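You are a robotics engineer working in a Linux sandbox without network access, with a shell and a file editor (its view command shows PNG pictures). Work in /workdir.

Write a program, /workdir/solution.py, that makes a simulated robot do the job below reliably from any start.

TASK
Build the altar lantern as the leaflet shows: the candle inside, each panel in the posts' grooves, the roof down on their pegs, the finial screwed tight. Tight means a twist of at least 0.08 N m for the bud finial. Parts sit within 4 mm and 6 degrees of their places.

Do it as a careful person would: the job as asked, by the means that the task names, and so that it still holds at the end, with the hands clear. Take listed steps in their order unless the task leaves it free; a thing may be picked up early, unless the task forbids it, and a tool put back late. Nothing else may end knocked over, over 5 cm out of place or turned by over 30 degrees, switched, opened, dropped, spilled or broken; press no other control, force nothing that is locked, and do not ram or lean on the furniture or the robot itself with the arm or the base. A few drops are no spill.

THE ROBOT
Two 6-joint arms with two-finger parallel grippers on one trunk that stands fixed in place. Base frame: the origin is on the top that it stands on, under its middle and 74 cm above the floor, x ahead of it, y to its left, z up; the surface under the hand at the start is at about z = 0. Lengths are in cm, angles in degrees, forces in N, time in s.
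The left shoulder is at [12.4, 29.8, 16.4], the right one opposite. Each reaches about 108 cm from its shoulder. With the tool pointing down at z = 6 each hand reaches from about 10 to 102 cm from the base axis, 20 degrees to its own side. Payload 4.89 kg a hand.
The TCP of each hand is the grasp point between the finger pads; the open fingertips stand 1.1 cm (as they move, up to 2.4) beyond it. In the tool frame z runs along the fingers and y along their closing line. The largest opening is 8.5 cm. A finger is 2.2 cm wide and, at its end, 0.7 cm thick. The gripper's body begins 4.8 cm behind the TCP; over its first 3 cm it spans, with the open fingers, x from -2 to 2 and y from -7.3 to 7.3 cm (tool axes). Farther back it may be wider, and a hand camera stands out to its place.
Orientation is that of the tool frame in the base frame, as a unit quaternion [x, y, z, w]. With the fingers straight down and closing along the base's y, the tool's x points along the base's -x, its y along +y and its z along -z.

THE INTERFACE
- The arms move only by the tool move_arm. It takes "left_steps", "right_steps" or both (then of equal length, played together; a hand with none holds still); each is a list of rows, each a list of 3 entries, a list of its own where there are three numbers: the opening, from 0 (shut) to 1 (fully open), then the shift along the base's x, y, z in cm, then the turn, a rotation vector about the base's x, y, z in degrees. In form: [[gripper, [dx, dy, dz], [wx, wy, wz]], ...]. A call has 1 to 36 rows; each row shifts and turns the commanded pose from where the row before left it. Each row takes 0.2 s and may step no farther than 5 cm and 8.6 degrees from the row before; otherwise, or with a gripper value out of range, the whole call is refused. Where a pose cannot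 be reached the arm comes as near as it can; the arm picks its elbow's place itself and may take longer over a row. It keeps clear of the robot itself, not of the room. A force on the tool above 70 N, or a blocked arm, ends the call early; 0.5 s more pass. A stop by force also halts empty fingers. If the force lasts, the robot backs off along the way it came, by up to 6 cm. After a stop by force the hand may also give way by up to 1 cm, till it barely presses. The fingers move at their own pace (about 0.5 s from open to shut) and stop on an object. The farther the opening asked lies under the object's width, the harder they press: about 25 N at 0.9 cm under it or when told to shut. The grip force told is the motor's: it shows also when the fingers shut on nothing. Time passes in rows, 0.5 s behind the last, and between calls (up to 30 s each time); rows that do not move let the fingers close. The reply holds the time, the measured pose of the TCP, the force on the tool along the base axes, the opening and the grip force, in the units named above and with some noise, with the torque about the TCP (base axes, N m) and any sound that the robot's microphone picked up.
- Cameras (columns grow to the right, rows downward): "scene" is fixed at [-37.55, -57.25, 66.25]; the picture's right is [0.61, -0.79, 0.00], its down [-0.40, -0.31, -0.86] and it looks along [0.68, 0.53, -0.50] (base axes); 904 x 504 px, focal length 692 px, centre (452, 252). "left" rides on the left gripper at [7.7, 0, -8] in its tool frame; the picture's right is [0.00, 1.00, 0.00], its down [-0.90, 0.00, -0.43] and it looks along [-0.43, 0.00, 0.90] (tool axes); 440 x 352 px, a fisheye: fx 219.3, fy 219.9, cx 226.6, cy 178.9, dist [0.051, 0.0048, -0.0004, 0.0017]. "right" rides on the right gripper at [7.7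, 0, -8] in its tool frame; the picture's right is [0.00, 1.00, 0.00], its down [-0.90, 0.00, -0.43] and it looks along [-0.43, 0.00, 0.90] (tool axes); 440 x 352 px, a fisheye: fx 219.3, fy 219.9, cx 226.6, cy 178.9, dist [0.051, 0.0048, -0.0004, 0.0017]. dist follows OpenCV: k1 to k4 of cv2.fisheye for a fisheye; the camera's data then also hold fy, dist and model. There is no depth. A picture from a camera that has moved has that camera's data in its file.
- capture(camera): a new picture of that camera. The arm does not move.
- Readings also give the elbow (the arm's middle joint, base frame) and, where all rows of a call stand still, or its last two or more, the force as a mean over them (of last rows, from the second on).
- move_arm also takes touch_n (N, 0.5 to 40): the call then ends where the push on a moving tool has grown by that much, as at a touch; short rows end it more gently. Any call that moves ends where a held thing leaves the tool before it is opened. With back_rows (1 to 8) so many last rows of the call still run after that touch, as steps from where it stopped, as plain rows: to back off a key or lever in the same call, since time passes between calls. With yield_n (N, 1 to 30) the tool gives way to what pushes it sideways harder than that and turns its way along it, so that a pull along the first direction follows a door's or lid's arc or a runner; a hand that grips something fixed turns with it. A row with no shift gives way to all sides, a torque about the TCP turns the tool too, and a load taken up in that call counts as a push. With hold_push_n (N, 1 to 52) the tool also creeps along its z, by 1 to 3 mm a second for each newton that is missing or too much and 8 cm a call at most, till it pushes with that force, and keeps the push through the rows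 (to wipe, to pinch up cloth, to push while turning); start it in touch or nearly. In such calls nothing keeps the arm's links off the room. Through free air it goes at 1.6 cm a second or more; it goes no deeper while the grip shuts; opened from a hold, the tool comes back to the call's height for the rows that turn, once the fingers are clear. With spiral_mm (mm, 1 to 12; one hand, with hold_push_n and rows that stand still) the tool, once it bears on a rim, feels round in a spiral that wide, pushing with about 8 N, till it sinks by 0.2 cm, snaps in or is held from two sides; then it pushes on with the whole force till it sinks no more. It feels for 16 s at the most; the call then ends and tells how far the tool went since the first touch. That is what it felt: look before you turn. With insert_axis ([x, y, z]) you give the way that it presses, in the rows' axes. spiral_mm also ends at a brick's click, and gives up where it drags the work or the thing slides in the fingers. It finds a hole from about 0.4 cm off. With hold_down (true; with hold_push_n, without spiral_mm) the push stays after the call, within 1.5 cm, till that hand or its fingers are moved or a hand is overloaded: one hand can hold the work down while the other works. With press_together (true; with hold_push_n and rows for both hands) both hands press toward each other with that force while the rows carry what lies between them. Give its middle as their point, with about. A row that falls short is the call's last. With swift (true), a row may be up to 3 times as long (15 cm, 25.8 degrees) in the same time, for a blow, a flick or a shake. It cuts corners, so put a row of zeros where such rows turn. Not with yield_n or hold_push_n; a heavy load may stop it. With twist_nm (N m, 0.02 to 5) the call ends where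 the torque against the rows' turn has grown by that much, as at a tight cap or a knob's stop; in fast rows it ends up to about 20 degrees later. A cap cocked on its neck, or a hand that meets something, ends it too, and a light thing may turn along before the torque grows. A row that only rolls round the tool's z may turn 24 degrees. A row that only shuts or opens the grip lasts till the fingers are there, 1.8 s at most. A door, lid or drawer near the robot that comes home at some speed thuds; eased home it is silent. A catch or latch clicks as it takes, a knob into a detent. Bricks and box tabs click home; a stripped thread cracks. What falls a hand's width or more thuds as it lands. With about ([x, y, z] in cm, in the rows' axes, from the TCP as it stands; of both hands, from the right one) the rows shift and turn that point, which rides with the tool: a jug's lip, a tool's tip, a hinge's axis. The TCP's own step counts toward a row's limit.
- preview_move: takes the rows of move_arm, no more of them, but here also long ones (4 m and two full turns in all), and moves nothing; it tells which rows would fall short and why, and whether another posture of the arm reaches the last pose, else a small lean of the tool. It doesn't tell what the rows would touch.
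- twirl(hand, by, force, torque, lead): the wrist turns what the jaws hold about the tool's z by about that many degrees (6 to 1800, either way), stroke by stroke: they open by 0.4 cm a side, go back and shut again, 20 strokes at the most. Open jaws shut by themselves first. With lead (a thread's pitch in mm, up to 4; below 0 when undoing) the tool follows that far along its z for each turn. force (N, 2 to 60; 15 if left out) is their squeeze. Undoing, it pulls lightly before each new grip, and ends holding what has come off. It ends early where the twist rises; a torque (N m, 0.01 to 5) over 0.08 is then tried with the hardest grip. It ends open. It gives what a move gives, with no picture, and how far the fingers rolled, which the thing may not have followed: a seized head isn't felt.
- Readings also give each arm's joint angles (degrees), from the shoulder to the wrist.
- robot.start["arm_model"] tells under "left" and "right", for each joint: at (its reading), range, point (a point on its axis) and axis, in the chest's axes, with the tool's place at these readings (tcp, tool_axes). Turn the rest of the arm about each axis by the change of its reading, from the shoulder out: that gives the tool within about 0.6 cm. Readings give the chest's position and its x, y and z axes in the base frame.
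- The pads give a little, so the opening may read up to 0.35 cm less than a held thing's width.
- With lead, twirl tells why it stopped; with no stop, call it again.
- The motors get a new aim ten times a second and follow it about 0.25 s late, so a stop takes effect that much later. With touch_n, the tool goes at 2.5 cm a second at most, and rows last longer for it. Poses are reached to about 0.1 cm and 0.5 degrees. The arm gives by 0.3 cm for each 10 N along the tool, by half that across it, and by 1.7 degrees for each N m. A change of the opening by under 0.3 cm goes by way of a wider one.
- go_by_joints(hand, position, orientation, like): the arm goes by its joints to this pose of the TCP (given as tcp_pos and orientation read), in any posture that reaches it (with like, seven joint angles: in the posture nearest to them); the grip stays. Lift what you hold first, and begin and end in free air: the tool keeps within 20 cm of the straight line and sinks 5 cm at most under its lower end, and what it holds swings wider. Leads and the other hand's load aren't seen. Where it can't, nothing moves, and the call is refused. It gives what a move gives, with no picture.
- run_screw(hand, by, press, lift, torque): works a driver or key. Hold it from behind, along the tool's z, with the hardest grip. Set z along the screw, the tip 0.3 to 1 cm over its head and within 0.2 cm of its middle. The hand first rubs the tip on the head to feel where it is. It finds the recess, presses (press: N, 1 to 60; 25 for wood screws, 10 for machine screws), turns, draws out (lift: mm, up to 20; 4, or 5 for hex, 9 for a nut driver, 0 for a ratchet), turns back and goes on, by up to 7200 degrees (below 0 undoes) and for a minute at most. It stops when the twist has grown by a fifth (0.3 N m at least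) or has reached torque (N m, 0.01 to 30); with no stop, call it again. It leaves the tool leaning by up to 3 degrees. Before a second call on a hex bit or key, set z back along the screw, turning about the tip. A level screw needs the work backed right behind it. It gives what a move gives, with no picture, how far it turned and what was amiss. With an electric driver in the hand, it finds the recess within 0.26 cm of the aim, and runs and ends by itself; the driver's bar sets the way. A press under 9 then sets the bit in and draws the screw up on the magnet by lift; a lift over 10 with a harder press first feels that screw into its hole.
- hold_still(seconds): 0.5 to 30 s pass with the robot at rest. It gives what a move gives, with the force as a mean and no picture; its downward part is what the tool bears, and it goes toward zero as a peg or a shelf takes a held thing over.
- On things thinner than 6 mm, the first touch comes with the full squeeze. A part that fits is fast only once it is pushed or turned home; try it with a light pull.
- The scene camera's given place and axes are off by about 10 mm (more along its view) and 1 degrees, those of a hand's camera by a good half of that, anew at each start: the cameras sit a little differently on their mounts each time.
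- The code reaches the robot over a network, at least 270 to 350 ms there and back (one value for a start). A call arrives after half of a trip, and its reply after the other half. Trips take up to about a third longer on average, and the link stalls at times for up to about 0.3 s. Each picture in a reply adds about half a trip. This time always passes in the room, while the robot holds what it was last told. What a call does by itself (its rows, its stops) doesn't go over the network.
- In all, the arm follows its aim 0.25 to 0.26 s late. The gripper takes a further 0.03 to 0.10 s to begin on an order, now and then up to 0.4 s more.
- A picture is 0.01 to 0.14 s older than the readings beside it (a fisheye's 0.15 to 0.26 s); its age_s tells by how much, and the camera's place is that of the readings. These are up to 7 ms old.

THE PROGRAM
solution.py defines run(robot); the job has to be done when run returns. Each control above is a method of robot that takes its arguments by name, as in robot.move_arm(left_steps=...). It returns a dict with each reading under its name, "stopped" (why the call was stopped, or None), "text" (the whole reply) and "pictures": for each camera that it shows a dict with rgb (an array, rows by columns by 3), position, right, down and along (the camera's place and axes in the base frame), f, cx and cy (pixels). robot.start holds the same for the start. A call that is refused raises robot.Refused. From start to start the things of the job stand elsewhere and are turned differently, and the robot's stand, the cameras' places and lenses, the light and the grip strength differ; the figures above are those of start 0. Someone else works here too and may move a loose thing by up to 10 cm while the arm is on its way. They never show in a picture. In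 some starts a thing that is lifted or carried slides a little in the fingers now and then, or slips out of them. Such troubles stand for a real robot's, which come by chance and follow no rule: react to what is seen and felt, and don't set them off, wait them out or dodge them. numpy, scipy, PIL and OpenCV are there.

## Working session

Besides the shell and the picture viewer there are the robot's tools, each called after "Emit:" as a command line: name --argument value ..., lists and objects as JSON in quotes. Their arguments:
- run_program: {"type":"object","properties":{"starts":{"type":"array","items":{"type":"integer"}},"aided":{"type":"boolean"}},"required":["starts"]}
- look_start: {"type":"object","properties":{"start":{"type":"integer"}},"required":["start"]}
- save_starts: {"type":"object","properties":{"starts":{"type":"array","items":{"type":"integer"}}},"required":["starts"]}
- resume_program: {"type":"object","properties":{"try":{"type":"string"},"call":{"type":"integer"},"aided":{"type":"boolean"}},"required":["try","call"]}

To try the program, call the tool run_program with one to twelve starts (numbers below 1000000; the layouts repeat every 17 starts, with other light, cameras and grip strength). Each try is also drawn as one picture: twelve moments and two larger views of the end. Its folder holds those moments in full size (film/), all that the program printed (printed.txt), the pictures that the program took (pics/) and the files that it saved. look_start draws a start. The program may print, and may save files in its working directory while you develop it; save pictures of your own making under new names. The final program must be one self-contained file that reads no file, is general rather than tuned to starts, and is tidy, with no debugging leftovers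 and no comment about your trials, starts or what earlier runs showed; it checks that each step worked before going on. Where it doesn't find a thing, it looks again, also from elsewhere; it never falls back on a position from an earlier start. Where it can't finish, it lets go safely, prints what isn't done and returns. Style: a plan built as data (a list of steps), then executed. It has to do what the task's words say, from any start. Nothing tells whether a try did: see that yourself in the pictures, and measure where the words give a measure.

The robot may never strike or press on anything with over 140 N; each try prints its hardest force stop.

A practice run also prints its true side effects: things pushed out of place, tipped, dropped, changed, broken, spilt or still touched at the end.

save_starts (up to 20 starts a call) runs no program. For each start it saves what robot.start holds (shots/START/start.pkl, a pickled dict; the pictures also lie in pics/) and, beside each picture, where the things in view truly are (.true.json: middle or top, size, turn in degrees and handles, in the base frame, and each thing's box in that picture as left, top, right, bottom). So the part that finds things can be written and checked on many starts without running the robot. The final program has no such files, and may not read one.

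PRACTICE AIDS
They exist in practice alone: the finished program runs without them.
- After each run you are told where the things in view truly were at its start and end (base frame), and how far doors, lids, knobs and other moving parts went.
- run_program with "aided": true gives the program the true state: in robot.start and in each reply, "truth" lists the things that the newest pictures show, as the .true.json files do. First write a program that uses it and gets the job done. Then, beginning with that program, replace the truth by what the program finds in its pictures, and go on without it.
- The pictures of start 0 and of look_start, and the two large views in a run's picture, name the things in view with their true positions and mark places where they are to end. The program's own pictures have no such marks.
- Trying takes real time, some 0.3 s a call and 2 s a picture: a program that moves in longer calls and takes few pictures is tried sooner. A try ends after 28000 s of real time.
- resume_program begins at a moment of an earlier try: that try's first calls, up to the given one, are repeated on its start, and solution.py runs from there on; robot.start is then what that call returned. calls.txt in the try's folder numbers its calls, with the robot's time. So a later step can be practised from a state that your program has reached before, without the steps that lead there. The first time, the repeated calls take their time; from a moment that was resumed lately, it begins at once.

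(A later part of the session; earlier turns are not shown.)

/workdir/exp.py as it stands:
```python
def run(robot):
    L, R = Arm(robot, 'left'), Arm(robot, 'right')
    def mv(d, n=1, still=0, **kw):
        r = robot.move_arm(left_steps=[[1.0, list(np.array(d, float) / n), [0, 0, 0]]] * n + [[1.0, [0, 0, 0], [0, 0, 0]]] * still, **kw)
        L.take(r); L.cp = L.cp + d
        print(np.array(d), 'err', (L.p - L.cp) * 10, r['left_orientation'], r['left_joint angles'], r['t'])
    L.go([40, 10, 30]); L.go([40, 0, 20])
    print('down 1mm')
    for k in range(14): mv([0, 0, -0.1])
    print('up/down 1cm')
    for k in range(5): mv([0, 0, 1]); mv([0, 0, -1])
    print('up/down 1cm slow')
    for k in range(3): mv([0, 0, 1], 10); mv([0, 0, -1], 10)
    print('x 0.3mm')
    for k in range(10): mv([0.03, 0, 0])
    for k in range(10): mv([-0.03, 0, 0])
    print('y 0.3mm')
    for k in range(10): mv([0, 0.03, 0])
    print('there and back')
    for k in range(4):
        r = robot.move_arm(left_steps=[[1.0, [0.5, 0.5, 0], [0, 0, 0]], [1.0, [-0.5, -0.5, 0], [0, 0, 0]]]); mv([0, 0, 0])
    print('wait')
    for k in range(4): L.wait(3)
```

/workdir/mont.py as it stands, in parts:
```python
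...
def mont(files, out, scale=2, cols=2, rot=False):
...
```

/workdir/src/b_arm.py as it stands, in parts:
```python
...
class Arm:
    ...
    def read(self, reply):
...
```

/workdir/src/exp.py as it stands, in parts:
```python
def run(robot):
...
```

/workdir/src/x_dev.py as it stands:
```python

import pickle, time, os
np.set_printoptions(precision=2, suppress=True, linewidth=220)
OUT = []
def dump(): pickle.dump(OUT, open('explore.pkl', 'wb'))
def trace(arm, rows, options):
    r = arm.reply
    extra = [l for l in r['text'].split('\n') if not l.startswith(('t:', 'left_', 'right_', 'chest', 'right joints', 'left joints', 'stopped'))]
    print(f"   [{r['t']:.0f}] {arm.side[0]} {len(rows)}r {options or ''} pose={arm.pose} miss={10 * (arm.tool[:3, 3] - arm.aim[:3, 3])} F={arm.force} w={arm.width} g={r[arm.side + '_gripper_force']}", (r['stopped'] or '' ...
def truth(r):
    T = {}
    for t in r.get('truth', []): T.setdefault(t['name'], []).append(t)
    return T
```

```bash
cd /workdir && ls && cat build.sh && cat src/a_head.py && cat src/b_arm.py
```

```text
build.sh
cal1.py
dev.py
exp.py
lib.py
mont.py
ov.py
pics
runs
shots
solution.py
src
start0
t.py
view
#!/bin/bash
# usage: build.sh [extra files]   (development build)
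cd /workdir; cat src/[a-w]_*.py src/x_dev.py "$@" > solution.py; cat src/[a-w]_*.py src/x_dev.py > lib.py; python3 -c "import ast;ast.parse(open('/workdir/solution.py').read())"
"""Builds the altar lantern. Lengths are in cm, angles in degrees, forces in N."""
import itertools

import cv2
import numpy as np
from scipy.optimize import least_squares
from scipy.spatial import ConvexHull
from scipy.spatial.distance import cdist
from scipy.spatial.transform import Rotation


# ---------------------------------------------------------------- geometry

UP = np.array([0.0, 0.0, 1.0])


def wrap(angle, period=360.0):
    return (angle + period / 2) % period - period / 2


def heading(angle):
    """Level unit vectors at these angles from the x axis."""
    a = np.radians(angle)
    return np.stack([np.cos(a), np.sin(a), np.zeros_like(a)], -1)


def bearing(v):
    return np.degrees(np.arctan2(v[..., 1], v[..., 0]))


def unit(v):
    return v / np.maximum(np.linalg.norm(v, axis=-1, keepdims=True), 1e-9)


def frame(place=(0, 0, 0), turn=(0, 0, 0)):
    """A rigid motion from a shift and a rotation vector."""
    T = np.eye(4)
    T[:3, :3] = Rotation.from_rotvec(turn, degrees=True).as_matrix()
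    T[:3, 3] = place
    return T


def upright(x, y, z=0.0, yaw=0.0):
    return frame((x, y, z), (0, 0, yaw))


def apply(T, points):
    return np.asarray(points) @ T[:3, :3].T + T[:3, 3]


def turn_between(T_from, T_to):
    """The rotation vector, in base axes, that takes one frame's axes to another's."""
    return Rotation.from_matrix(T_to[:3, :3] @ T_from[:3, :3].T).as_rotvec(degrees=True)


def tool_frames(poses):
    """Tool frames of poses (x, y, z, yaw, pitch); pitch swings the fingers away from the camera."""
    poses = np.asarray(poses, float)
    ahead = heading(poses[..., 3])
    pitch = np.radians(poses[..., 4])[..., None]
    T = np.zeros(poses.shape[:-1] + (4, 4))
    T[..., :3, 0] = -ahead * np.cos(pitch) - UP * np.sin(pitch)
    T[..., :3, 1] = heading(poses[..., 3] + 90)
    T[..., :3, 2] = ahead * np.sin(pitch) - UP * np.cos(pitch)
    T[..., :3, 3] = poses[..., :3]
    T[..., 3, 3] = 1
    return T


def pose_of(T):
    """The pose (x, y, z, yaw, pitch) nearest to a tool frame."""
    yaw = wrap(bearing(T[:3, 1]) - 90)
    pitch = np.degrees(np.arctan2(T[:3, 2] @ heading(yaw), -T[2, 2]))
    return np.array([*T[:3, 3], yaw, pitch])


def raised(pose, dz):
    return np.asarray(pose, float) + [0, 0, dz, 0, 0]


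def chain(a, b, radius, count):
    """Spheres (x, y, z, r) that fill the capsules from points a to points b."""
    a, b = np.asarray(a, float), np.asarray(b, float)
    t = np.linspace(0, 1, count)[:, None]
    centres = a[..., None, :] * (1 - t) + b[..., None, :] * t
    return np.concatenate([centres, np.full(centres.shape[:-1] + (1,), radius)], -1)


def sphere_gap(a, b):
    a, b = a.reshape(-1, 4), b.reshape(-1, 4)
    return (cdist(a[:, :3], b[:, :3]) - a[:, 3:] - b[:, 3]).min()


def column_gap(spheres, columns):
    """Least distance from spheres to upright cylinders (x, y, r, top) that stand on the bench."""
    s = spheres.reshape(-1, 4)
    if not len(columns):
        return np.inf
    aside = np.maximum(cdist(s[:, :2], columns[:, :2]) - columns[:, 2], 0)
    above = np.maximum(s[:, 2:3] - columns[:, 3], 0)
    return (np.hypot(aside, above) - s[:, 3:]).min()


# ---------------------------------------------------------------- the arms

FULL_OPENING = 8.5
CAMERA_AT = np.array([7.7, 0.0, -8.0])
CAMERA_TILT = 25.5
MAST = np.vstack([chain([0.5, 0, 1], [0.5, 0, 3], 5.2, 2), chain([-9, 0, 9.3], [7.2, 0, 9.3], 2.2, 10),
                  chain([1, 0, 10], [-15, 0, 88], 2.3, 24), [[-10, 0, 84, 8]]])


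def fingertip(opening):
    """How far the fingertips stand beyond the TCP."""
    return np.sqrt(5.715 ** 2 - (opening / 2 - 0.5) ** 2) - 3.3


def hand_spheres(opening):
    """The gripper and its camera as spheres in the tool frame."""
    y, z = opening / 2, fingertip(opening)
    finger = np.array([[0, y + 0.4, z - 1.0, 1.0], [0, y + 0.6, z - 2.8, 1.2], [0, y + 0.7, z - 5.5, 1.5],
                       [0, y + 2.3, z - 5.8, 1.2], [0, y / 2 + 3.6, z - 8.0, 1.8], [0, 4.2, -8.5, 2.2]])
    body = [[0, 0, -7.0, 2.2], [0, 0, -10.5, 3.9], [0, 0, -13, 3.9], [4.8, 0, -11.5, 2.0], [8.3, 0, -9.5, 2.8]]
    return np.vstack([finger, finger * [1, -1, 1, 1], body])


class Trouble(Exception):
    """A step did not go as planned."""


class Slipped(Trouble):
    """The held part left the fingers."""


class Arm:
    """One arm: its shape, its readings and its moves."""

    SHOULDER_Z, OFFSET, UPPER, FORE, WRIST, HAND = 16.4, 13.4, 42.5, 39.2, 10.0, 24.2

    def __init__(self, robot, side):
        self.robot, self.side = robot, side
        self.inward = 1 if side == 'right' else -1
        self.foot = np.array([*robot.start['arm_model'][side]['point'][0][:2], 0.0])
        self.bias = np.eye(4)
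        self.mount = np.eye(4)
        self.load = np.zeros((0, 4))
        self.read(robot.start)
        self.aim = self.tool.copy()
        self.grip = min(self.width, FULL_OPENING)

    def read(self, reply):
        self.reading = np.eye(4)
        self.reading[:3, :3] = Rotation.from_quat(reply[f'{self.side}_orientation']).as_matrix()
        self.reading[:3, 3] = reply[f'{self.side}_tcp_pos']
        self.tool = self.reading.copy()
        self.tool[:3, :3] = self.bias[:3, :3] @ self.reading[:3, :3]
        self.tool[:3, 3] += self.bias[:3, 3]
        self.force = np.array(reply[f'{self.side}_contact_force'])
        self.width = reply[f'{self.side}_width']
        self.reply = reply

    @property
    def pose(self):
        return pose_of(self.tool)

    def swing(self, poses):
        """The bearing of the arm's plane, and the wrist's distance along it."""
        T = tool_frames(poses)
        wrist = T[..., :3, 3] - self.HAND * T[..., :3, 2] - self.foot
        out = np.sqrt(np.maximum(wrist[..., 0] ** 2 + wrist[..., 1] ** 2 - self.OFFSET ** 2, 1e-6))
        return bearing(wrist) - self.inward * np.degrees(np.arctan2(self.OFFSET, out)), out

    def in_plane(self, swing, out, z, roll=0.0):
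        """The pose with the fingers down, given by the arm's plane."""
        p = self.foot + out * heading(swing) + self.inward * self.OFFSET * heading(swing + 90)
        return np.array([p[0], p[1], z, swing + roll, 0.0])

    def unwound(self, pose):
        """The same pose with the yaw that the wrist reaches without passing its end."""
        pose = np.array(pose, float)
        swing = self.swing(pose)[0]
        pose[3] = swing + wrap(pose[3] - swing)
        return pose

    def shape(self, poses, opening, load):
        """Spheres of the arm's root, its middle and its hand at these poses, and whether it reaches them."""
        poses = np.atleast_2d(poses)
        T = tool_frames(poses)
        along = T[:, :3, 2]
        swing, out = self.swing(poses)
        u, v = heading(swing), self.inward * heading(swing + 90)
        normal = np.cross(v, along)
        link = -self.inward * unit(normal)
        wrist = T[:, :3, 3] - self.HAND * along
        bend = wrist - self.WRIST * link
        hub = np.broadcast_to(self.foot + self.SHOULDER_Z * UP, u.shape)
        a, b = np.sum((bend - hub) * u, 1), bend[:, 2] - self.SHOULDER_Z
        fold = np.arccos(np.clip((a * a + b * b - self.UPPER ** 2 - self.FORE ** 2) / (2 * self.UPPER * self.FORE), -1, 1))
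        lean = np.arctan2(a, b) - np.arctan2(self.FORE * np.sin(fold), self.UPPER + self.FORE * np.cos(fold))
        elbow = hub + self.UPPER * (np.sin(lean)[:, None] * u + np.cos(lean)[:, None] * UP)
        roll = np.degrees(np.arccos(np.clip(-np.sum(T[:, :3, 0] * link, 1), -1, 1)))
        reached = ((fold > np.radians(14)) & (fold < np.radians(162)) & (roll < 168) & (out > 8)
                   & (np.linalg.norm(normal, axis=1) > 0.4))
        root = np.hstack([chain(hub - 13 * UP, hub - 7 * UP, 6.8, 2), chain(hub, hub + 15.5 * v, 6.1, 5),
                          chain(hub + 13.8 * v, elbow + 13.8 * v, 5.0, 11)])
        middle = np.hstack([chain(elbow, elbow + 14.7 * v, 5.8, 4), chain(elbow + 0.7 * v, bend - 12.7 * v, 4.0, 11),
                            chain(bend - 14.5 * v, bend, 4.0, 5), chain(bend - link, wrist, 4.0, 4),
                            chain(wrist - 2 * along, wrist + 9 * along, 4.0, 4)])
        local = np.vstack([hand_spheres(opening), load])
        hand = np.concatenate([np.einsum('nij,mj->nmi', T[:, :3, :3], local[:, :3]) + T[:, None, :3, 3],
                               np.broadcast_to(local[:, 3:], (len(T), len(local), 1))], -1)
        return root, middle, hand, reached

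    def spheres(self):
        return np.hstack(self.shape(self.pose, self.width, self.load)[:3])[0]

    def clearance(self, poses, columns, spheres, opening, load):
        """How far the arm stays from these obstacles and from itself; very low where it can't reach."""
        root, middle, hand, reached = self.shape(poses, opening, load)
        if not reached.all():
            return -100.0
        body = np.hstack([root, middle, hand])
        ends = np.hstack([middle[:, 12:], hand])
        own = np.linalg.norm(ends[:, :, None, :3] - root[:, None, :, :3], axis=-1) - ends[:, :, None, 3] - root[:, None, :, 3]
        return min(column_gap(body, columns), sphere_gap(body, spheres), own.min())

    def legs(self, start, goal, height, curved):
        """Poses a row apart that go up to a height, across (straight, or round the arm's foot) and down."""
        start, goal = self.unwound(start), self.unwound(goal)
        a, b = raised(start, max(height - start[2], 0)), raised(goal, max(height - goal[2], 0))
        poses = []
        for p, q, round_foot in ((start, a, False), (a, b, curved), (b, goal, False)):
            t = np.linspace(0, 1, 50)[:, None]
            dense = p + (q - p) * t
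            if round_foot:
                ends = np.array([p[:3], q[:3]]) - self.foot
                angle, radius = bearing(ends), np.hypot(ends[:, 0], ends[:, 1])
                dense[:, :2] = (self.foot + (radius[0] + np.diff(radius) * t) * heading(angle[0] + np.diff(angle) * t[:, 0]))[:, :2]
            steps = np.diff(dense, axis=0)
            rows = 49 * max(np.linalg.norm(steps[:, :3], axis=1).max() / 4.0, np.linalg.norm(steps[:, 3:], axis=1).max() / 7.5)
            if rows > 0.01:
                at = np.linspace(0, 49, int(np.ceil(rows)) + 1)[1:]
                poses += list(np.array([np.interp(at, np.arange(50), column) for column in dense.T]).T)
        return np.array(poses or [goal])

    def route(self, start, goal, columns, spheres, opening, load):
        """The lowest clear way between two poses, or else the clearest: (clearance, poses)."""
        ends = self.clearance([start, goal], columns, spheres, opening, load)
        best = (-100.0, None)
        if ends > -100:
            for height, curved in itertools.product([0, *np.arange(min(start[2], goal[2]) + 3, 50, 3)], (False, True)):
                poses = self.legs(start, goal, height, curved)
                room = self.clearance(poses, columns, spheres, opening, load)
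                if room > best[0]:
                    best = (room, poses)
                if room >= min(2.5, ends - 0.2):
                    break
        return best

    def send(self, rows, **options):
        """Plays rows of (shift, turn) with the present grip; tells why they stopped, if they did."""
        steps = [[self.grip / FULL_OPENING, [float(x) for x in shift], [float(x) for x in turn]] for shift, turn in rows]
        self.read(self.robot.move_arm(**{f'{self.side}_steps': steps}, **options))
        for shift, turn in rows:
            self.aim[:3, :3] = frame(turn=turn)[:3, :3] @ self.aim[:3, :3]
            self.aim[:3, 3] += shift
        trace(self, rows, options)
        return self.reply['stopped']

    def follow(self, poses, rest=1):
        """Moves through free air along poses a row apart."""
        frames = [self.aim, *tool_frames(poses)]
        rows = []
        for T, U in zip(frames, frames[1:]):
            shift, turn = U[:3, 3] - T[:3, 3], turn_between(T, U)
            count = int(max(np.linalg.norm(shift) / 4.9, np.linalg.norm(turn) / 8.4)) + 1
            rows += [(shift / count, turn / count)] * count
        rows += [(np.zeros(3), np.zeros(3))] * rest
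        for first in range(0, len(rows), 36):
            stopped = self.send(rows[first:first + 36])
            if stopped:
                self.aim = self.tool.copy()
                raise Trouble(f'the {self.side} arm was stopped: {stopped}')
        miss = self.tool[:3, 3] - self.aim[:3, 3]
        twist = turn_between(self.aim, self.tool)
        share = np.where(np.abs(miss) > 0.2, 1.0, 0.3)
        self.aim[:3, 3] += share * miss
        self.aim[:3, :3] = frame(turn=np.where(np.abs(twist) > 0.5, 1.0, 0.3) * twist)[:3, :3] @ self.aim[:3, :3]
        if np.linalg.norm(miss) > 1.5 or np.linalg.norm(twist) > 5:
            raise Trouble(f'the {self.side} arm fell short of its aim')
```

```bash
cd /workdir && cat src/x_dev.py && cat src/exp.py && cat mont.py && cat cal1.py && ls runs view shots
```

```text
import pickle, time, os
np.set_printoptions(precision=2, suppress=True, linewidth=220)
OUT = []
def dump(): pickle.dump(OUT, open('explore.pkl', 'wb'))
def trace(arm, rows, options):
    r = arm.reply
    extra = [l for l in r['text'].split('\n') if not l.startswith(('t:', 'left_', 'right_', 'chest', 'right joints', 'left joints', 'stopped'))]
    print(f"   [{r['t']:.0f}] {arm.side[0]} {len(rows)}r {options or ''} pose={arm.pose} miss={10 * (arm.tool[:3, 3] - arm.aim[:3, 3])} F={arm.force} w={arm.width} g={r[arm.side + '_gripper_force']}", (r['stopped'] or '')[:150], extra or '')
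def truth(r):
    T = {}
    for t in r.get('truth', []): T.setdefault(t['name'], []).append(t)
    return T
def run(robot):
    arms = {s: Arm(robot, s) for s in ('left', 'right')}
    L, R = arms.values()
    T = {}
    def note(r):
        for n, l in truth(r).items():
            if len(l) >= len(T.get(n, [])): T[n] = l
    note(robot.start)
    def snap(a, tag):
        r = robot.capture(camera=a.side); note(r)
        OUT.append(dict(tag=tag, side=a.side, pic=r['pictures'][a.side], truth=r['truth'], reply={k: v for k, v in a.reply.items() if k != 'pictures'},
                        other={k: v for k, v in (L if a is R else R).reply.items() if k != 'pictures'}))
    def cols():
        c = []
        for n, l in T.items():
            for t in l:
                x, y, _ = t['centre']; top = t['foot_top_z'][1]
                if n == 'pierced panel': c += [[*(np.array(t['centre']) + k * heading(t['yaw']))[:2], 0.8, top] for k in (-2.3, -1, 0, 1, 2.3)]
                else: c.append([x, y, t['size'][0] / 2, top])
        return np.array(c)
    def travel(a, goal, need=0.5):
        o = L if a is R else R
        room, poses = a.route(a.pose, goal, cols(), np.vstack([MAST, o.spheres()]), a.width, a.load)
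        print('travel', a.side, np.array(goal), 'room', round(room, 1))
        if room < need: return False
        a.follow(poses, rest=2); return True
    for a in (L, R):
        sw = float(a.swing(a.pose)[0])
        a.follow([raised(a.pose, 38 - a.pose[2])], rest=0)
        for roll in (30, 95, 155):
            g = a.in_plane(sw, 42, 42, a.inward * roll)
            a.follow(a.legs(a.pose, g, 0, False), rest=2); snap(a, 'first')
    def park(a):
        travel(a, a.in_plane(a.inward * 110, 27, 52))
    def look(a, target, dist, yaw, tag):
        F = tool_frames([0, 0, 0, yaw, 0])
        along = F[:3, :3] @ [-np.sin(np.radians(CAMERA_TILT)), 0, np.cos(np.radians(CAMERA_TILT))]
        p = np.array(target) - dist * along - F[:3, :3] @ CAMERA_AT
        if travel(a, [*p, yaw, 0]): snap(a, tag); return True
    mid = lambda n, z: [*np.mean([t['centre'] for t in T[n]], 0)[:2], z]
    park(L)
    look(R, [30, -25, 0], 50, 0, 'mid'); look(R, [30, 0, 0], 50, 0, 'mid')
    for yaw, d in ((0, 24), (90, 30), (170, 24), (-90, 24)): look(R, mid('lantern base', 3.2), d, yaw, 'base')
    for n, z, d in (('lantern roof', 3, 28), ('bud finial', 2, 27), ('battery candle', 3, 27)):
        for yaw in (0, 70, -70, 140):
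            if look(R, mid(n, z), d, yaw, n): break
    park(R)
    look(L, [30, 25, 0], 50, 0, 'mid')
    for yaw, d in ((0, 24), (-90, 30), (-170, 24), (90, 24)): look(L, mid('lantern base', 3.2), d, yaw, 'base')
    for n, z, d in (('lantern post', 8, 27), ('pierced panel', 6, 27)):
        k = 0
        for yaw in (0, -90, 90, -150):
            k += bool(look(L, mid(n, z), d, yaw, n))
            if k == 2: break
    dump()
import sys, cv2, numpy as np
def mont(files, out, scale=2, cols=2, rot=False):
    ims=[]
    for f in files:
        im=cv2.imread(f) if isinstance(f,str) else f
        if rot: im=im[::-1,::-1]
        im=cv2.resize(im,None,fx=scale,fy=scale,interpolation=cv2.INTER_CUBIC)
        if isinstance(f,str): cv2.putText(im,f.split('/')[-1],(5,18),0,0.6,(0,255,255),1)
        ims.append(im)
    h=max(i.shape[0] for i in ims); w=max(i.shape[1] for i in ims)
    rows=(len(ims)+cols-1)//cols
    M=np.zeros((rows*h,cols*w,3),np.uint8)
    for k,im in enumerate(ims):
        M[(k//cols)*h:(k//cols)*h+im.shape[0],(k%cols)*w:(k%cols)*w+im.shape[1]]=im
    cv2.imwrite(out,M)
if __name__=='__main__':
    mont(sys.argv[4:],sys.argv[1],float(sys.argv[2]),int(sys.argv[3]))
import pickle, numpy as np, cv2, sys
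from scipy.spatial.transform import Rotation as Rot
from scipy.optimize import least_squares
np.set_printoptions(precision=3, suppress=True, linewidth=200)
O=pickle.load(open('runs/004_start4/explore.pkl','rb'))
def camR(p):
    M=np.array([p['right'],p['down'],p['along']]).T
    U,_,V=np.linalg.svd(M); return U@V
def proj(p,X,e=np.zeros(6),k=np.zeros(5)):
    R=camR(p); c=p['position']+R@e[:3]; R=R@Rot.from_rotvec(e[3:],degrees=True).as_matrix()
    q=(X-c)@R; r=np.hypot(q[...,0],q[...,1]); th=np.arctan2(r,q[...,2]); d=p['dist']
    td=th*(1+(d[0]+k[4])*th**2+d[1]*th**4+d[2]*th**6+d[3]*th**8)
    return np.stack([(p['f']+k[0])*td*q[...,0]/r+p['cx']+k[2],(p['fy']+k[1])*td*q[...,1]/r+p['cy']+k[3]],-1)
def mort(b):
    a=np.radians(b[2]+60*np.arange(6)); return np.stack([b[0]+b[4]*np.cos(a),b[1]+b[4]*np.sin(a),np.full(6,b[3])],-1)
def rect(p,c,e,half=1.4,res=0.04):
    g=np.arange(-half,half+1e-6,res); X,Y=np.meshgrid(g,g)
    P=np.stack([c[0]+X,c[1]+Y,np.full_like(X,c[2])],-1); uv=proj(p,P,e).astype(np.float32)
    return cv2.remap(p['rgb'].astype(np.float32),uv[...,0],uv[...,1],cv2.INTER_CUBIC),P
b0=np.array([38.0,-1.2,1,3.5,6.3])
for side in ('right','left'):
    V=[o for o in O if o[0]=='cal' and o[1]==side]
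    # mount in the tool frame
    for o in V[:3]:
        p=o[2]['pictures'][side]; Rt=Rot.from_quat(o[3][side+'_orientation'])
        print(Rt.inv().apply(p['position']-o[3][side+'_tcp_pos']), Rt.inv().apply(p['along']))
    e=np.zeros(6); b=b0.copy()
    for it in range(4):
        obs=[];tiles=[]
        for vi,o in enumerate(V):
            p=o[2]['pictures'][side]; row=[]
            for k,c in enumerate(mort(b)):
                im,P=rect(p,c,e,1.6 if it==0 else 1.0); g=im[...,0]
                row.append(cv2.resize(im,(80,80)))
                gs=cv2.GaussianBlur(g,(0,0),4); hi=np.median(g); 
                n=g.shape[0]; m=n//5; sub=gs[m:-m,m:-m]; j,i=np.unravel_index(sub.argmin(),sub.shape); j+=m;i+=m; lo=gs[j,i]
                mask=(g<(hi+lo)/2).astype(np.uint8); nl,lab=cv2.connectedComponents(mask); mk=lab==lab[j,i]
                A=mk.sum()*0.04**2
                if not(0.7<A<1.3): continue
                obs.append((vi,k,proj(p,P[mk].mean(0),e),A))
            tiles.append(np.hstack(row))
        def res(x,full=False):
            bb=x[6:11]; M=mort(bb); k=x[11:16] if len(x)>11 else np.zeros(5)
            return np.concatenate([proj(V[vi][2]['pictures'][side],M[kk],x[:6],k)-uv for vi,kk,uv,A in obs])
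        s=least_squares(res,np.r_[e,b],loss='soft_l1',f_scale=0.5); e=s.x[:6]; b=s.x[6:]
        print(side,len(obs),'rms',np.sqrt(np.mean(s.fun**2)),'e',e,'b',b,np.mean([o[3] for o in obs]))
    r=s.fun.reshape(-1,2)
    for vi in range(len(V)):
        rr=r[[o[0]==vi for o in obs]]; print('  view',vi,len(rr),rr.mean(0),rr.std(0))
    s=least_squares(res,np.r_[e,b,np.zeros(5)],loss='soft_l1',f_scale=0.5); print('intr rms',np.sqrt(np.mean(s.fun**2)),s.x)
    cv2.imwrite(f'view/m_{side}.png',np.clip(np.vstack(tiles)[:,:,::-1]*1.5,0,255))
runs:
002_start1
003_start4
004_start4
005_start4
006_start4
007_start4

shots:
0
1
10
11
12
13
14
15
16
3
4
5
6
7
8
9

view:
a.png
b.png
c.png
d.png
m_left.png
m_right.png
ov0.png
ov1.png
ov2.png
ov3.png
```

```bash
cd /workdir && ./build.sh src/exp.py
```

```text
(no output)
```

Emit:
run_program --starts '[21]' --aided true

```text
start 21: the program ran to its end; ended at 116 s after 54 calls; force stops 0; side effects: none; picture: runs/008_start21/film.png
truly, at the start (base frame, cm): lantern base middle [38.0, -1.2, 2.0], turned 1.0 degrees; battery candle middle [24.5, -11.0, 3.1], turned -25.0 degrees; lantern post middle [20.3, 20.7, 7.0], turned 14.0 degrees; pierced panel middle [39.2, 34.8, 5.4], turned 0.0 degrees; lantern post middle [24.8, 21.8, 7.0], turned 14.0 degrees; pierced panel middle [39.2, 31.8, 5.4], turned 0.0 degrees; lantern post middle [21.4, 16.3, 7.0], turned 14.0 degrees; pierced panel middle [39.2, 28.8, 5.4], turned 0.0 degrees; lantern post middle [25.9, 17.4, 7.0], turned 14.0 degrees; pierced panel middle [39.1, 25.8, 5.4], turned 0.0 degrees; lantern post middle [22.5, 12.0, 7.0], turned 14.0 degrees; pierced panel middle [39.1, 22.8, 5.4], turned 0.0 degrees; lantern post middle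 [27.0, 13.1, 7.0], turned 14.0 degrees; pierced panel middle [39.1, 19.8, 5.4], turned 0.0 degrees; lantern roof middle [39.6, -23.7, 3.2], turned -86.0 degrees; bud finial middle [22.9, -26.6, 2.1], turned -91.0 degrees
truly, at the end (base frame, cm): lantern base middle [38.0, -1.2, 2.0], turned 1.0 degrees; battery candle middle [24.5, -11.0, 3.1], turned -25.0 degrees; lantern post middle [20.3, 20.7, 7.0], turned 14.0 degrees; pierced panel middle [39.2, 34.8, 5.4], turned 0.0 degrees; lantern post middle [24.8, 21.8, 7.0], turned 14.0 degrees; pierced panel middle [39.2, 31.8, 5.4], turned 0.0 degrees; lantern post middle [21.4, 16.3, 7.0], turned 14.0 degrees; pierced panel middle [39.2, 28.8, 5.4], turned 0.0 degrees; lantern post middle [25.9, 17.4, 7.0], turned 14.0 degrees; pierced panel middle [39.1, 25.8, 5.4], turned 0.0 degrees; lantern post middle [22.5, 12.0, 7.0], turned 14.0 degrees; pierced panel middle [39.1, 22.8, 5.4], turned 0.0 degrees; lantern post middle [27.0, 13.1, 7.0], turned 14.0 degrees; pierced panel middle [39.1, 19.8, 5.4], turned 0.0 degrees; lantern roof middle [39.6, -23.7, 3.2], turned -86.0 degrees; bud finial middle [22.9, -26.6, 2.1], turned -91.0 degrees
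.2   0.68  0.98] F=[ 0.  -0.2  0.5] w=8.51 g=0.1  
   [59] r 1r  pose=[ 37.79   1.49  16.96 -89.84  -0.16] miss=[-2.1   0.58  0.98] F=[-0.3 -0.6  0.2] w=8.51 g=0.0  
travel right [ 35.25 -23.7   20.27   0.     0.  ] room 11.4
   [63] r 14r  pose=[ 35.34 -23.83  20.32  -0.11   0.23] miss=[ 0.94 -1.3   0.48] F=[ 1.2  0.3 -0.1] w=8.51 g=0.0  
travel right [ 18.98 -26.6   18.37   0.     0.  ] room 4.5
   [66] r 7r  pose=[ 19.1  -26.51  18.27  -0.11  -0.11] miss=[ 1.24  0.9  -1.  ] F=[0.9 0.1 0.2] w=8.51 g=0.1  
travel right [ 20.58 -11.    19.37   0.     0.  ] room 7.6
   [68] r 6r  pose=[ 20.51 -10.84  19.41  -0.11  -0.11] miss=[-0.66  1.6   0.4 ] F=[ 0.1  0.1 -0.4] w=8.51 g=0.1  
travel right [-15.83 -21.21  52.   110.     0.  ] room 8.4
   [73] r 17r  pose=[-15.64 -21.29  52.02 110.11  -0.07] miss=[ 1.86 -0.79  0.2 ] F=[-0.1  0.3 -0.2] w=8.51 g=0.0  
travel left [16.17 25.   37.13  0.    0.  ] room 10.8
   [77] l 17r  pose=[16.27 25.06 37.21  0.11 -0.23] miss=[0.96 0.6  0.81] F=[-0.2  0.1  0.9] w=8.53 g=0.0  
travel left [35.37 -1.2  16.86  0.    0.  ] room 8.1
   [81] l 12r  pose=[35.41 -1.26 17.07  0.11 -0.23] miss=[ 0.42 -0.6   2.08] F=[-0.8  0.2  0.1] w=8.53 g=0.1  
travel left [ 38.     4.02  22.28 -90.     0.  ] room 11.7
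   [85] l 15r  pose=[ 38.1    4.21  22.15 -90.     0.41] miss=[ 1.    1.95 -1.28] F=[-0.1 -0.7  0.2] w=8.53 g=0.1  
travel left [  40.59   -0.74   16.86 -170.      0.  ] room 11.5
   [89] l 13r  pose=[  40.65   -0.59   16.74 -169.67    0.1 ] miss=[ 0.58  1.53 -1.22] F=[ 0.7 -0.1 -0.7] w=8.53 g=0.0  
travel left [38.   -3.83 16.86 90.    0.  ] room 11.5
   [98] l 36r  pose=[37.8  -3.73 16.71 90.    0.08] miss=[-2.    1.02 -1.52] F=[-0.4 -0.2 -0.3] w=8.53 g=0.1  
   [98] l 1r  pose=[37.81 -3.73 16.71 89.92  0.08] miss=[-1.9   1.02 -1.52] F=[-0.4 -0.1  0.1] w=8.53 g=0.1  
travel left [19.73 16.88 24.37  0.    0.  ] room 6.5
   [103] l 14r  pose=[19.64 16.82 24.11 -0.11 -0.11] miss=[-0.86 -0.63 -2.6 ] F=[ 0.2  0.6 -0.1] w=8.53 g=0.0  
travel left [ 23.65  20.81  24.37 -90.     0.  ] room 9.6
   [107] l 14r  pose=[ 23.56  20.86  24.54 -89.84   0.16] miss=[-0.9   0.53  1.7 ] F=[-0.2  0.  -0.1] w=8.53 g=0.1  
travel left [35.23 27.3  22.37  0.    0.  ] room 9.0
   [111] l 14r  pose=[35.09 27.38 22.5  -0.    0.23] miss=[-1.36  0.8   1.3 ] F=[ 0.1  0.4 -0.2] w=8.53 g=0.1  
travel left [ 39.15  31.22  22.37 -90.     0.  ] room 7.5
   [115] l 14r  pose=[ 39.15  31.32  22.45 -89.92  -0.  ] miss=[0.   0.96 0.8 ] F=[-0.4 -0.6 -1.5] w=8.53 g=0.0
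```

```bash
cd /workdir && python3 -c "
import pickle, numpy as np
from mont import mont
O=pickle.load(open('runs/008_start21/explore.pkl','rb'))
print([(o['tag'],o['side']) for o in O])
mont([o['pic']['rgb'][:,:,::-1] for o in O[:12]],'view/a.png',1,4)
mont([o['pic']['rgb'][:,:,::-1] for o in O[12:]],'view/b.png',1,4)
print(O[0]['pic'].keys(), O[0]['truth'][:2])
"
```

```text
[('first', 'left'), ('first', 'left'), ('first', 'left'), ('first', 'right'), ('first', 'right'), ('first', 'right'), ('mid', 'right'), ('mid', 'right'), ('base', 'right'), ('base', 'right'), ('base', 'right'), ('base', 'right'), ('lantern roof', 'right'), ('bud finial', 'right'), ('battery candle', 'right'), ('mid', 'left'), ('base', 'left'), ('base', 'left'), ('base', 'left'), ('base', 'left'), ('lantern post', 'left'), ('lantern post', 'left'), ('pierced panel', 'left'), ('pierced panel', 'left')]
dict_keys(['position', 'right', 'down', 'along', 'f', 'cx', 'cy', 'fy', 'dist', 'model', 'age_s', 'rgb']) [{'name': 'lantern base', 'centre': [38.0, -1.2, 2.0], 'size': [17.4, 15.1, 4.0], 'yaw': 1.0, 'tilt': 0, 'foot_top_z': [0.0, 4.0]}, {'name': 'battery candle', 'centre': [24.5, -11.0, 3.1], 'size': [3.8, 3.8, 6.2], 'yaw': -25.0, 'tilt': 0, 'foot_top_z': [0.0, 6.2]}]
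```

View /workdir/view/a.png

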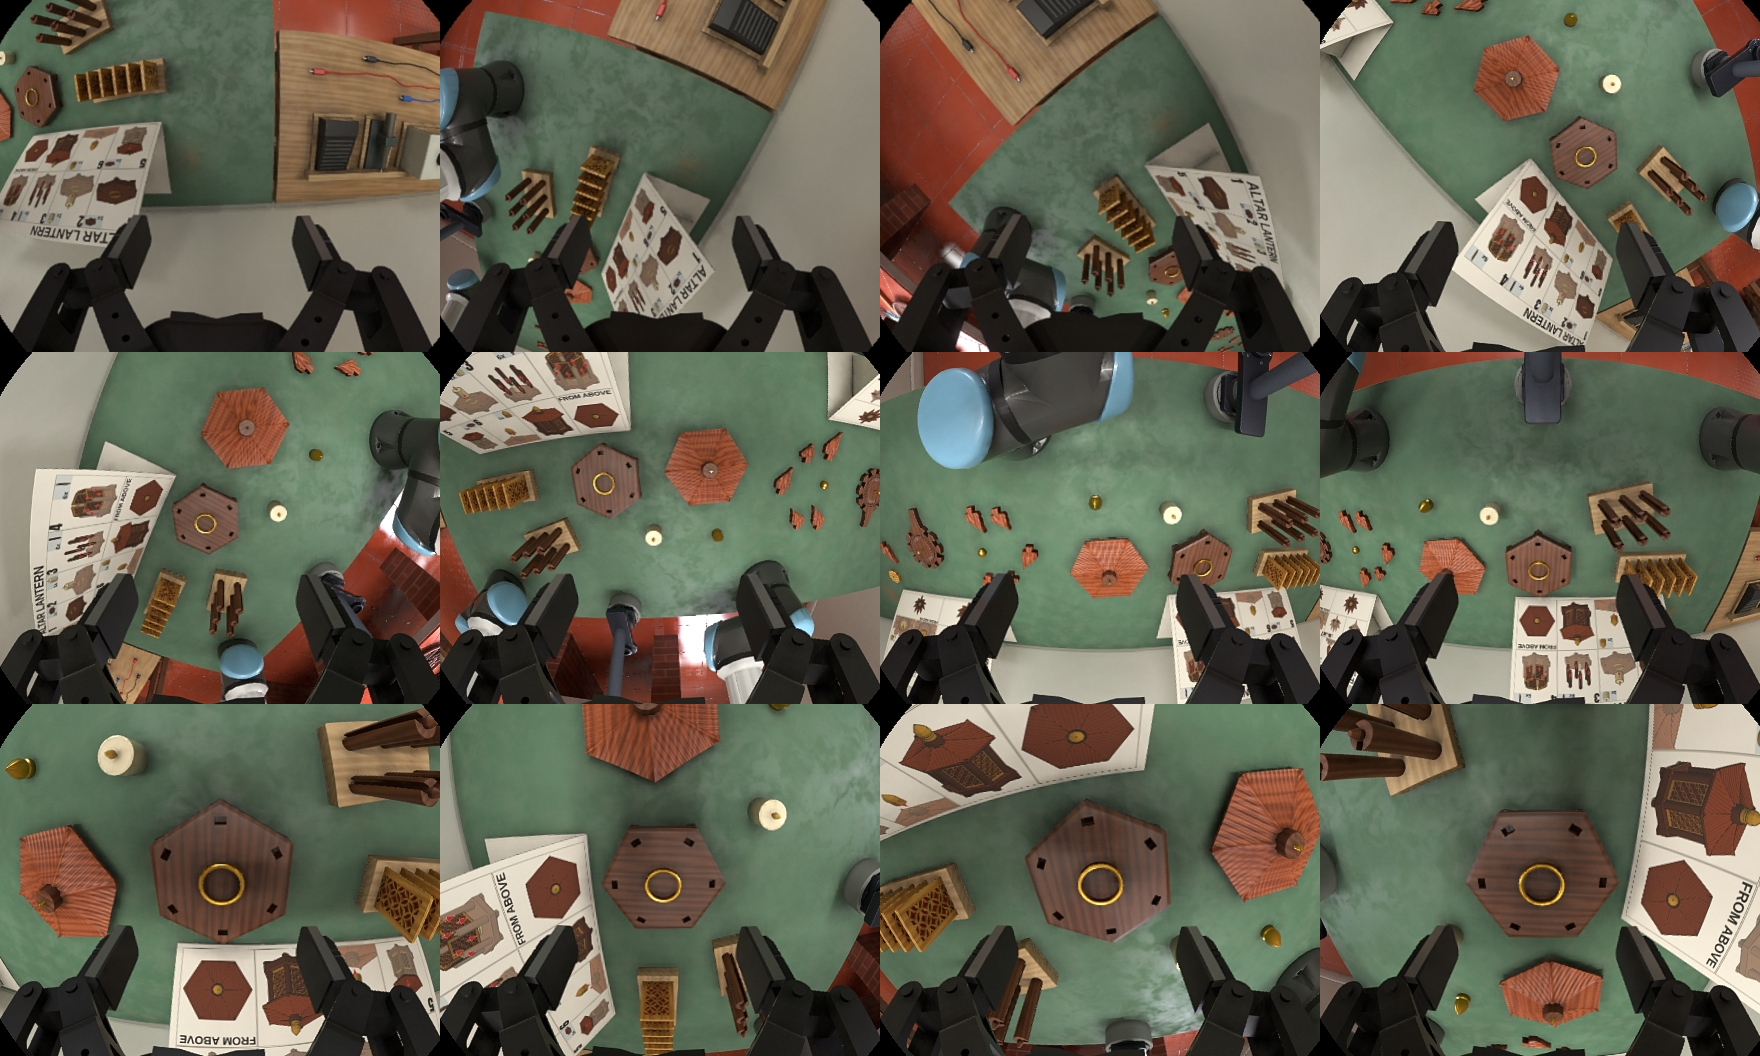

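View /workdir/view/b.png

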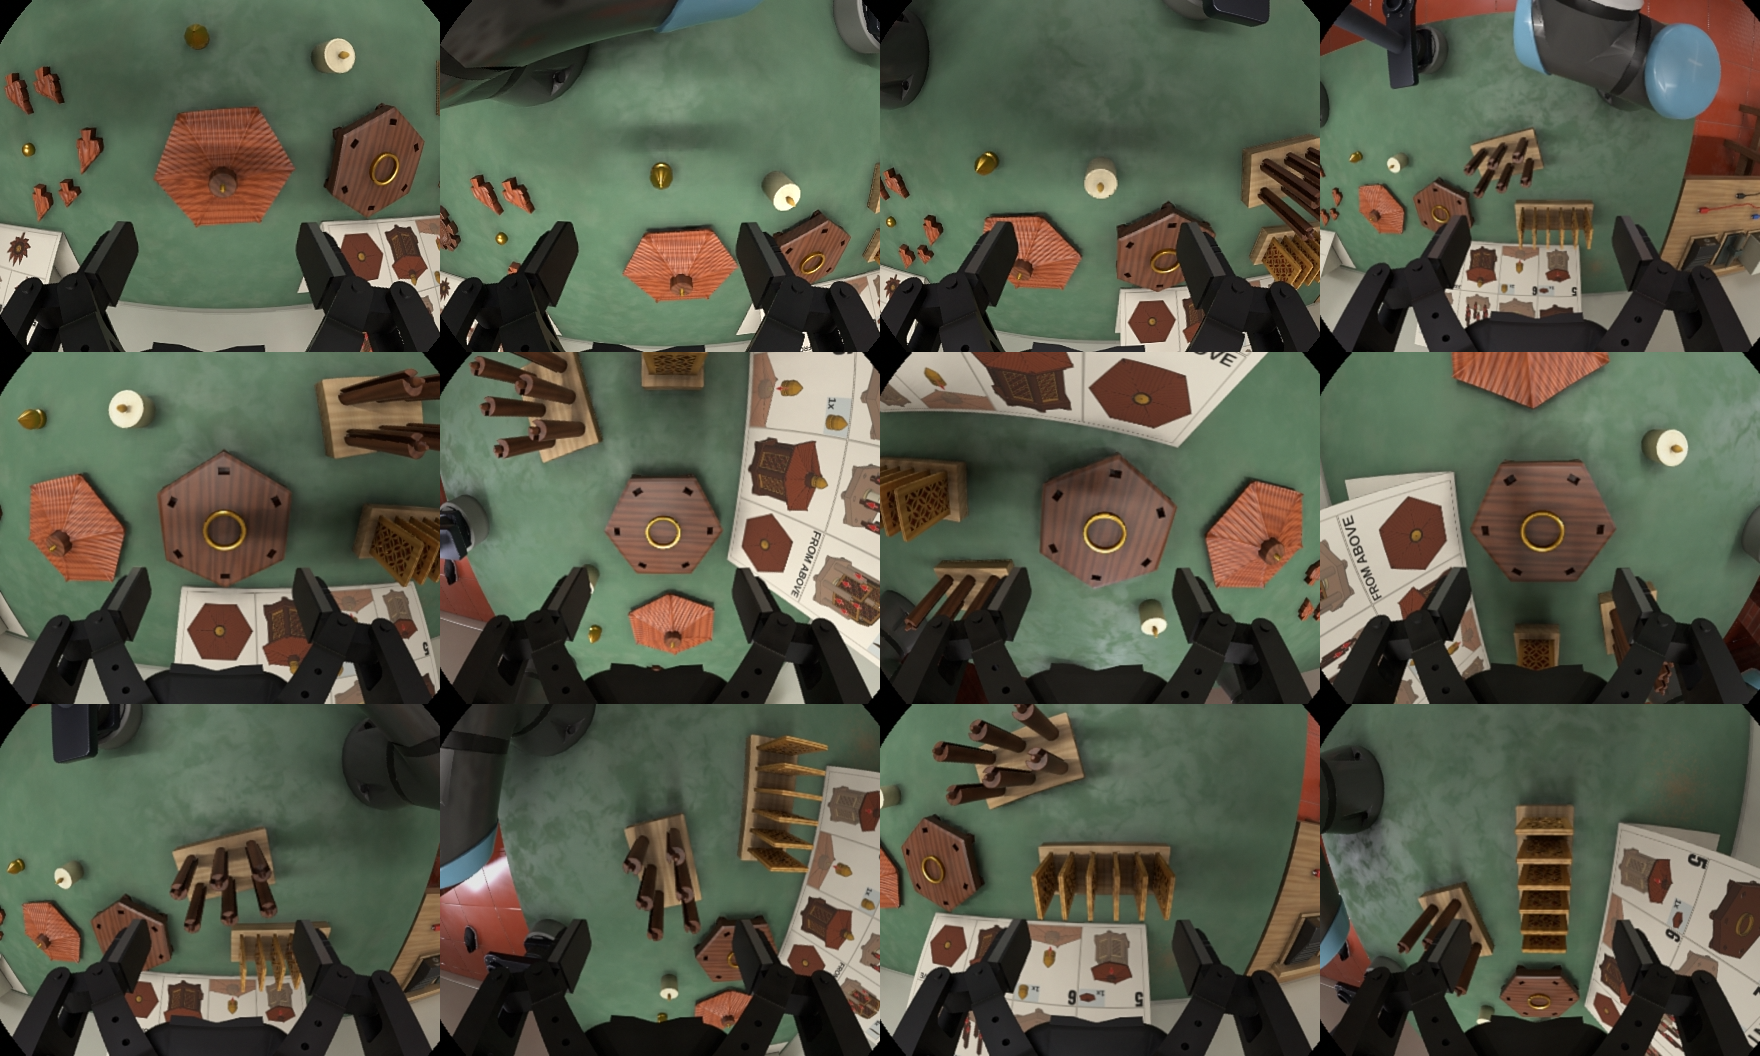

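```bash
cd /workdir && python3 - <<'E'
s=open('src/x_dev.py').read()
s=s.replace("OUT = []\n","OUT = []\nimport builtins\ndef log(*a):\n    with open('log.txt', 'a') as f: builtins.print(*a, file=f)\n")
s=s.replace('    print(f"   [','    log(f"   [')
open('src/x_dev.py','w').write(s)
s=open('src/exp.py').read().replace("print('travel'","log('travel'")
s=s.replace("def run(robot):\n","def run(robot):\n    try: run2(robot)\n    finally: dump()\ndef run2(robot):\n")
open('src/exp.py','w').write(s)
E
./build.sh src/exp.py
```

```text
(no output)
```

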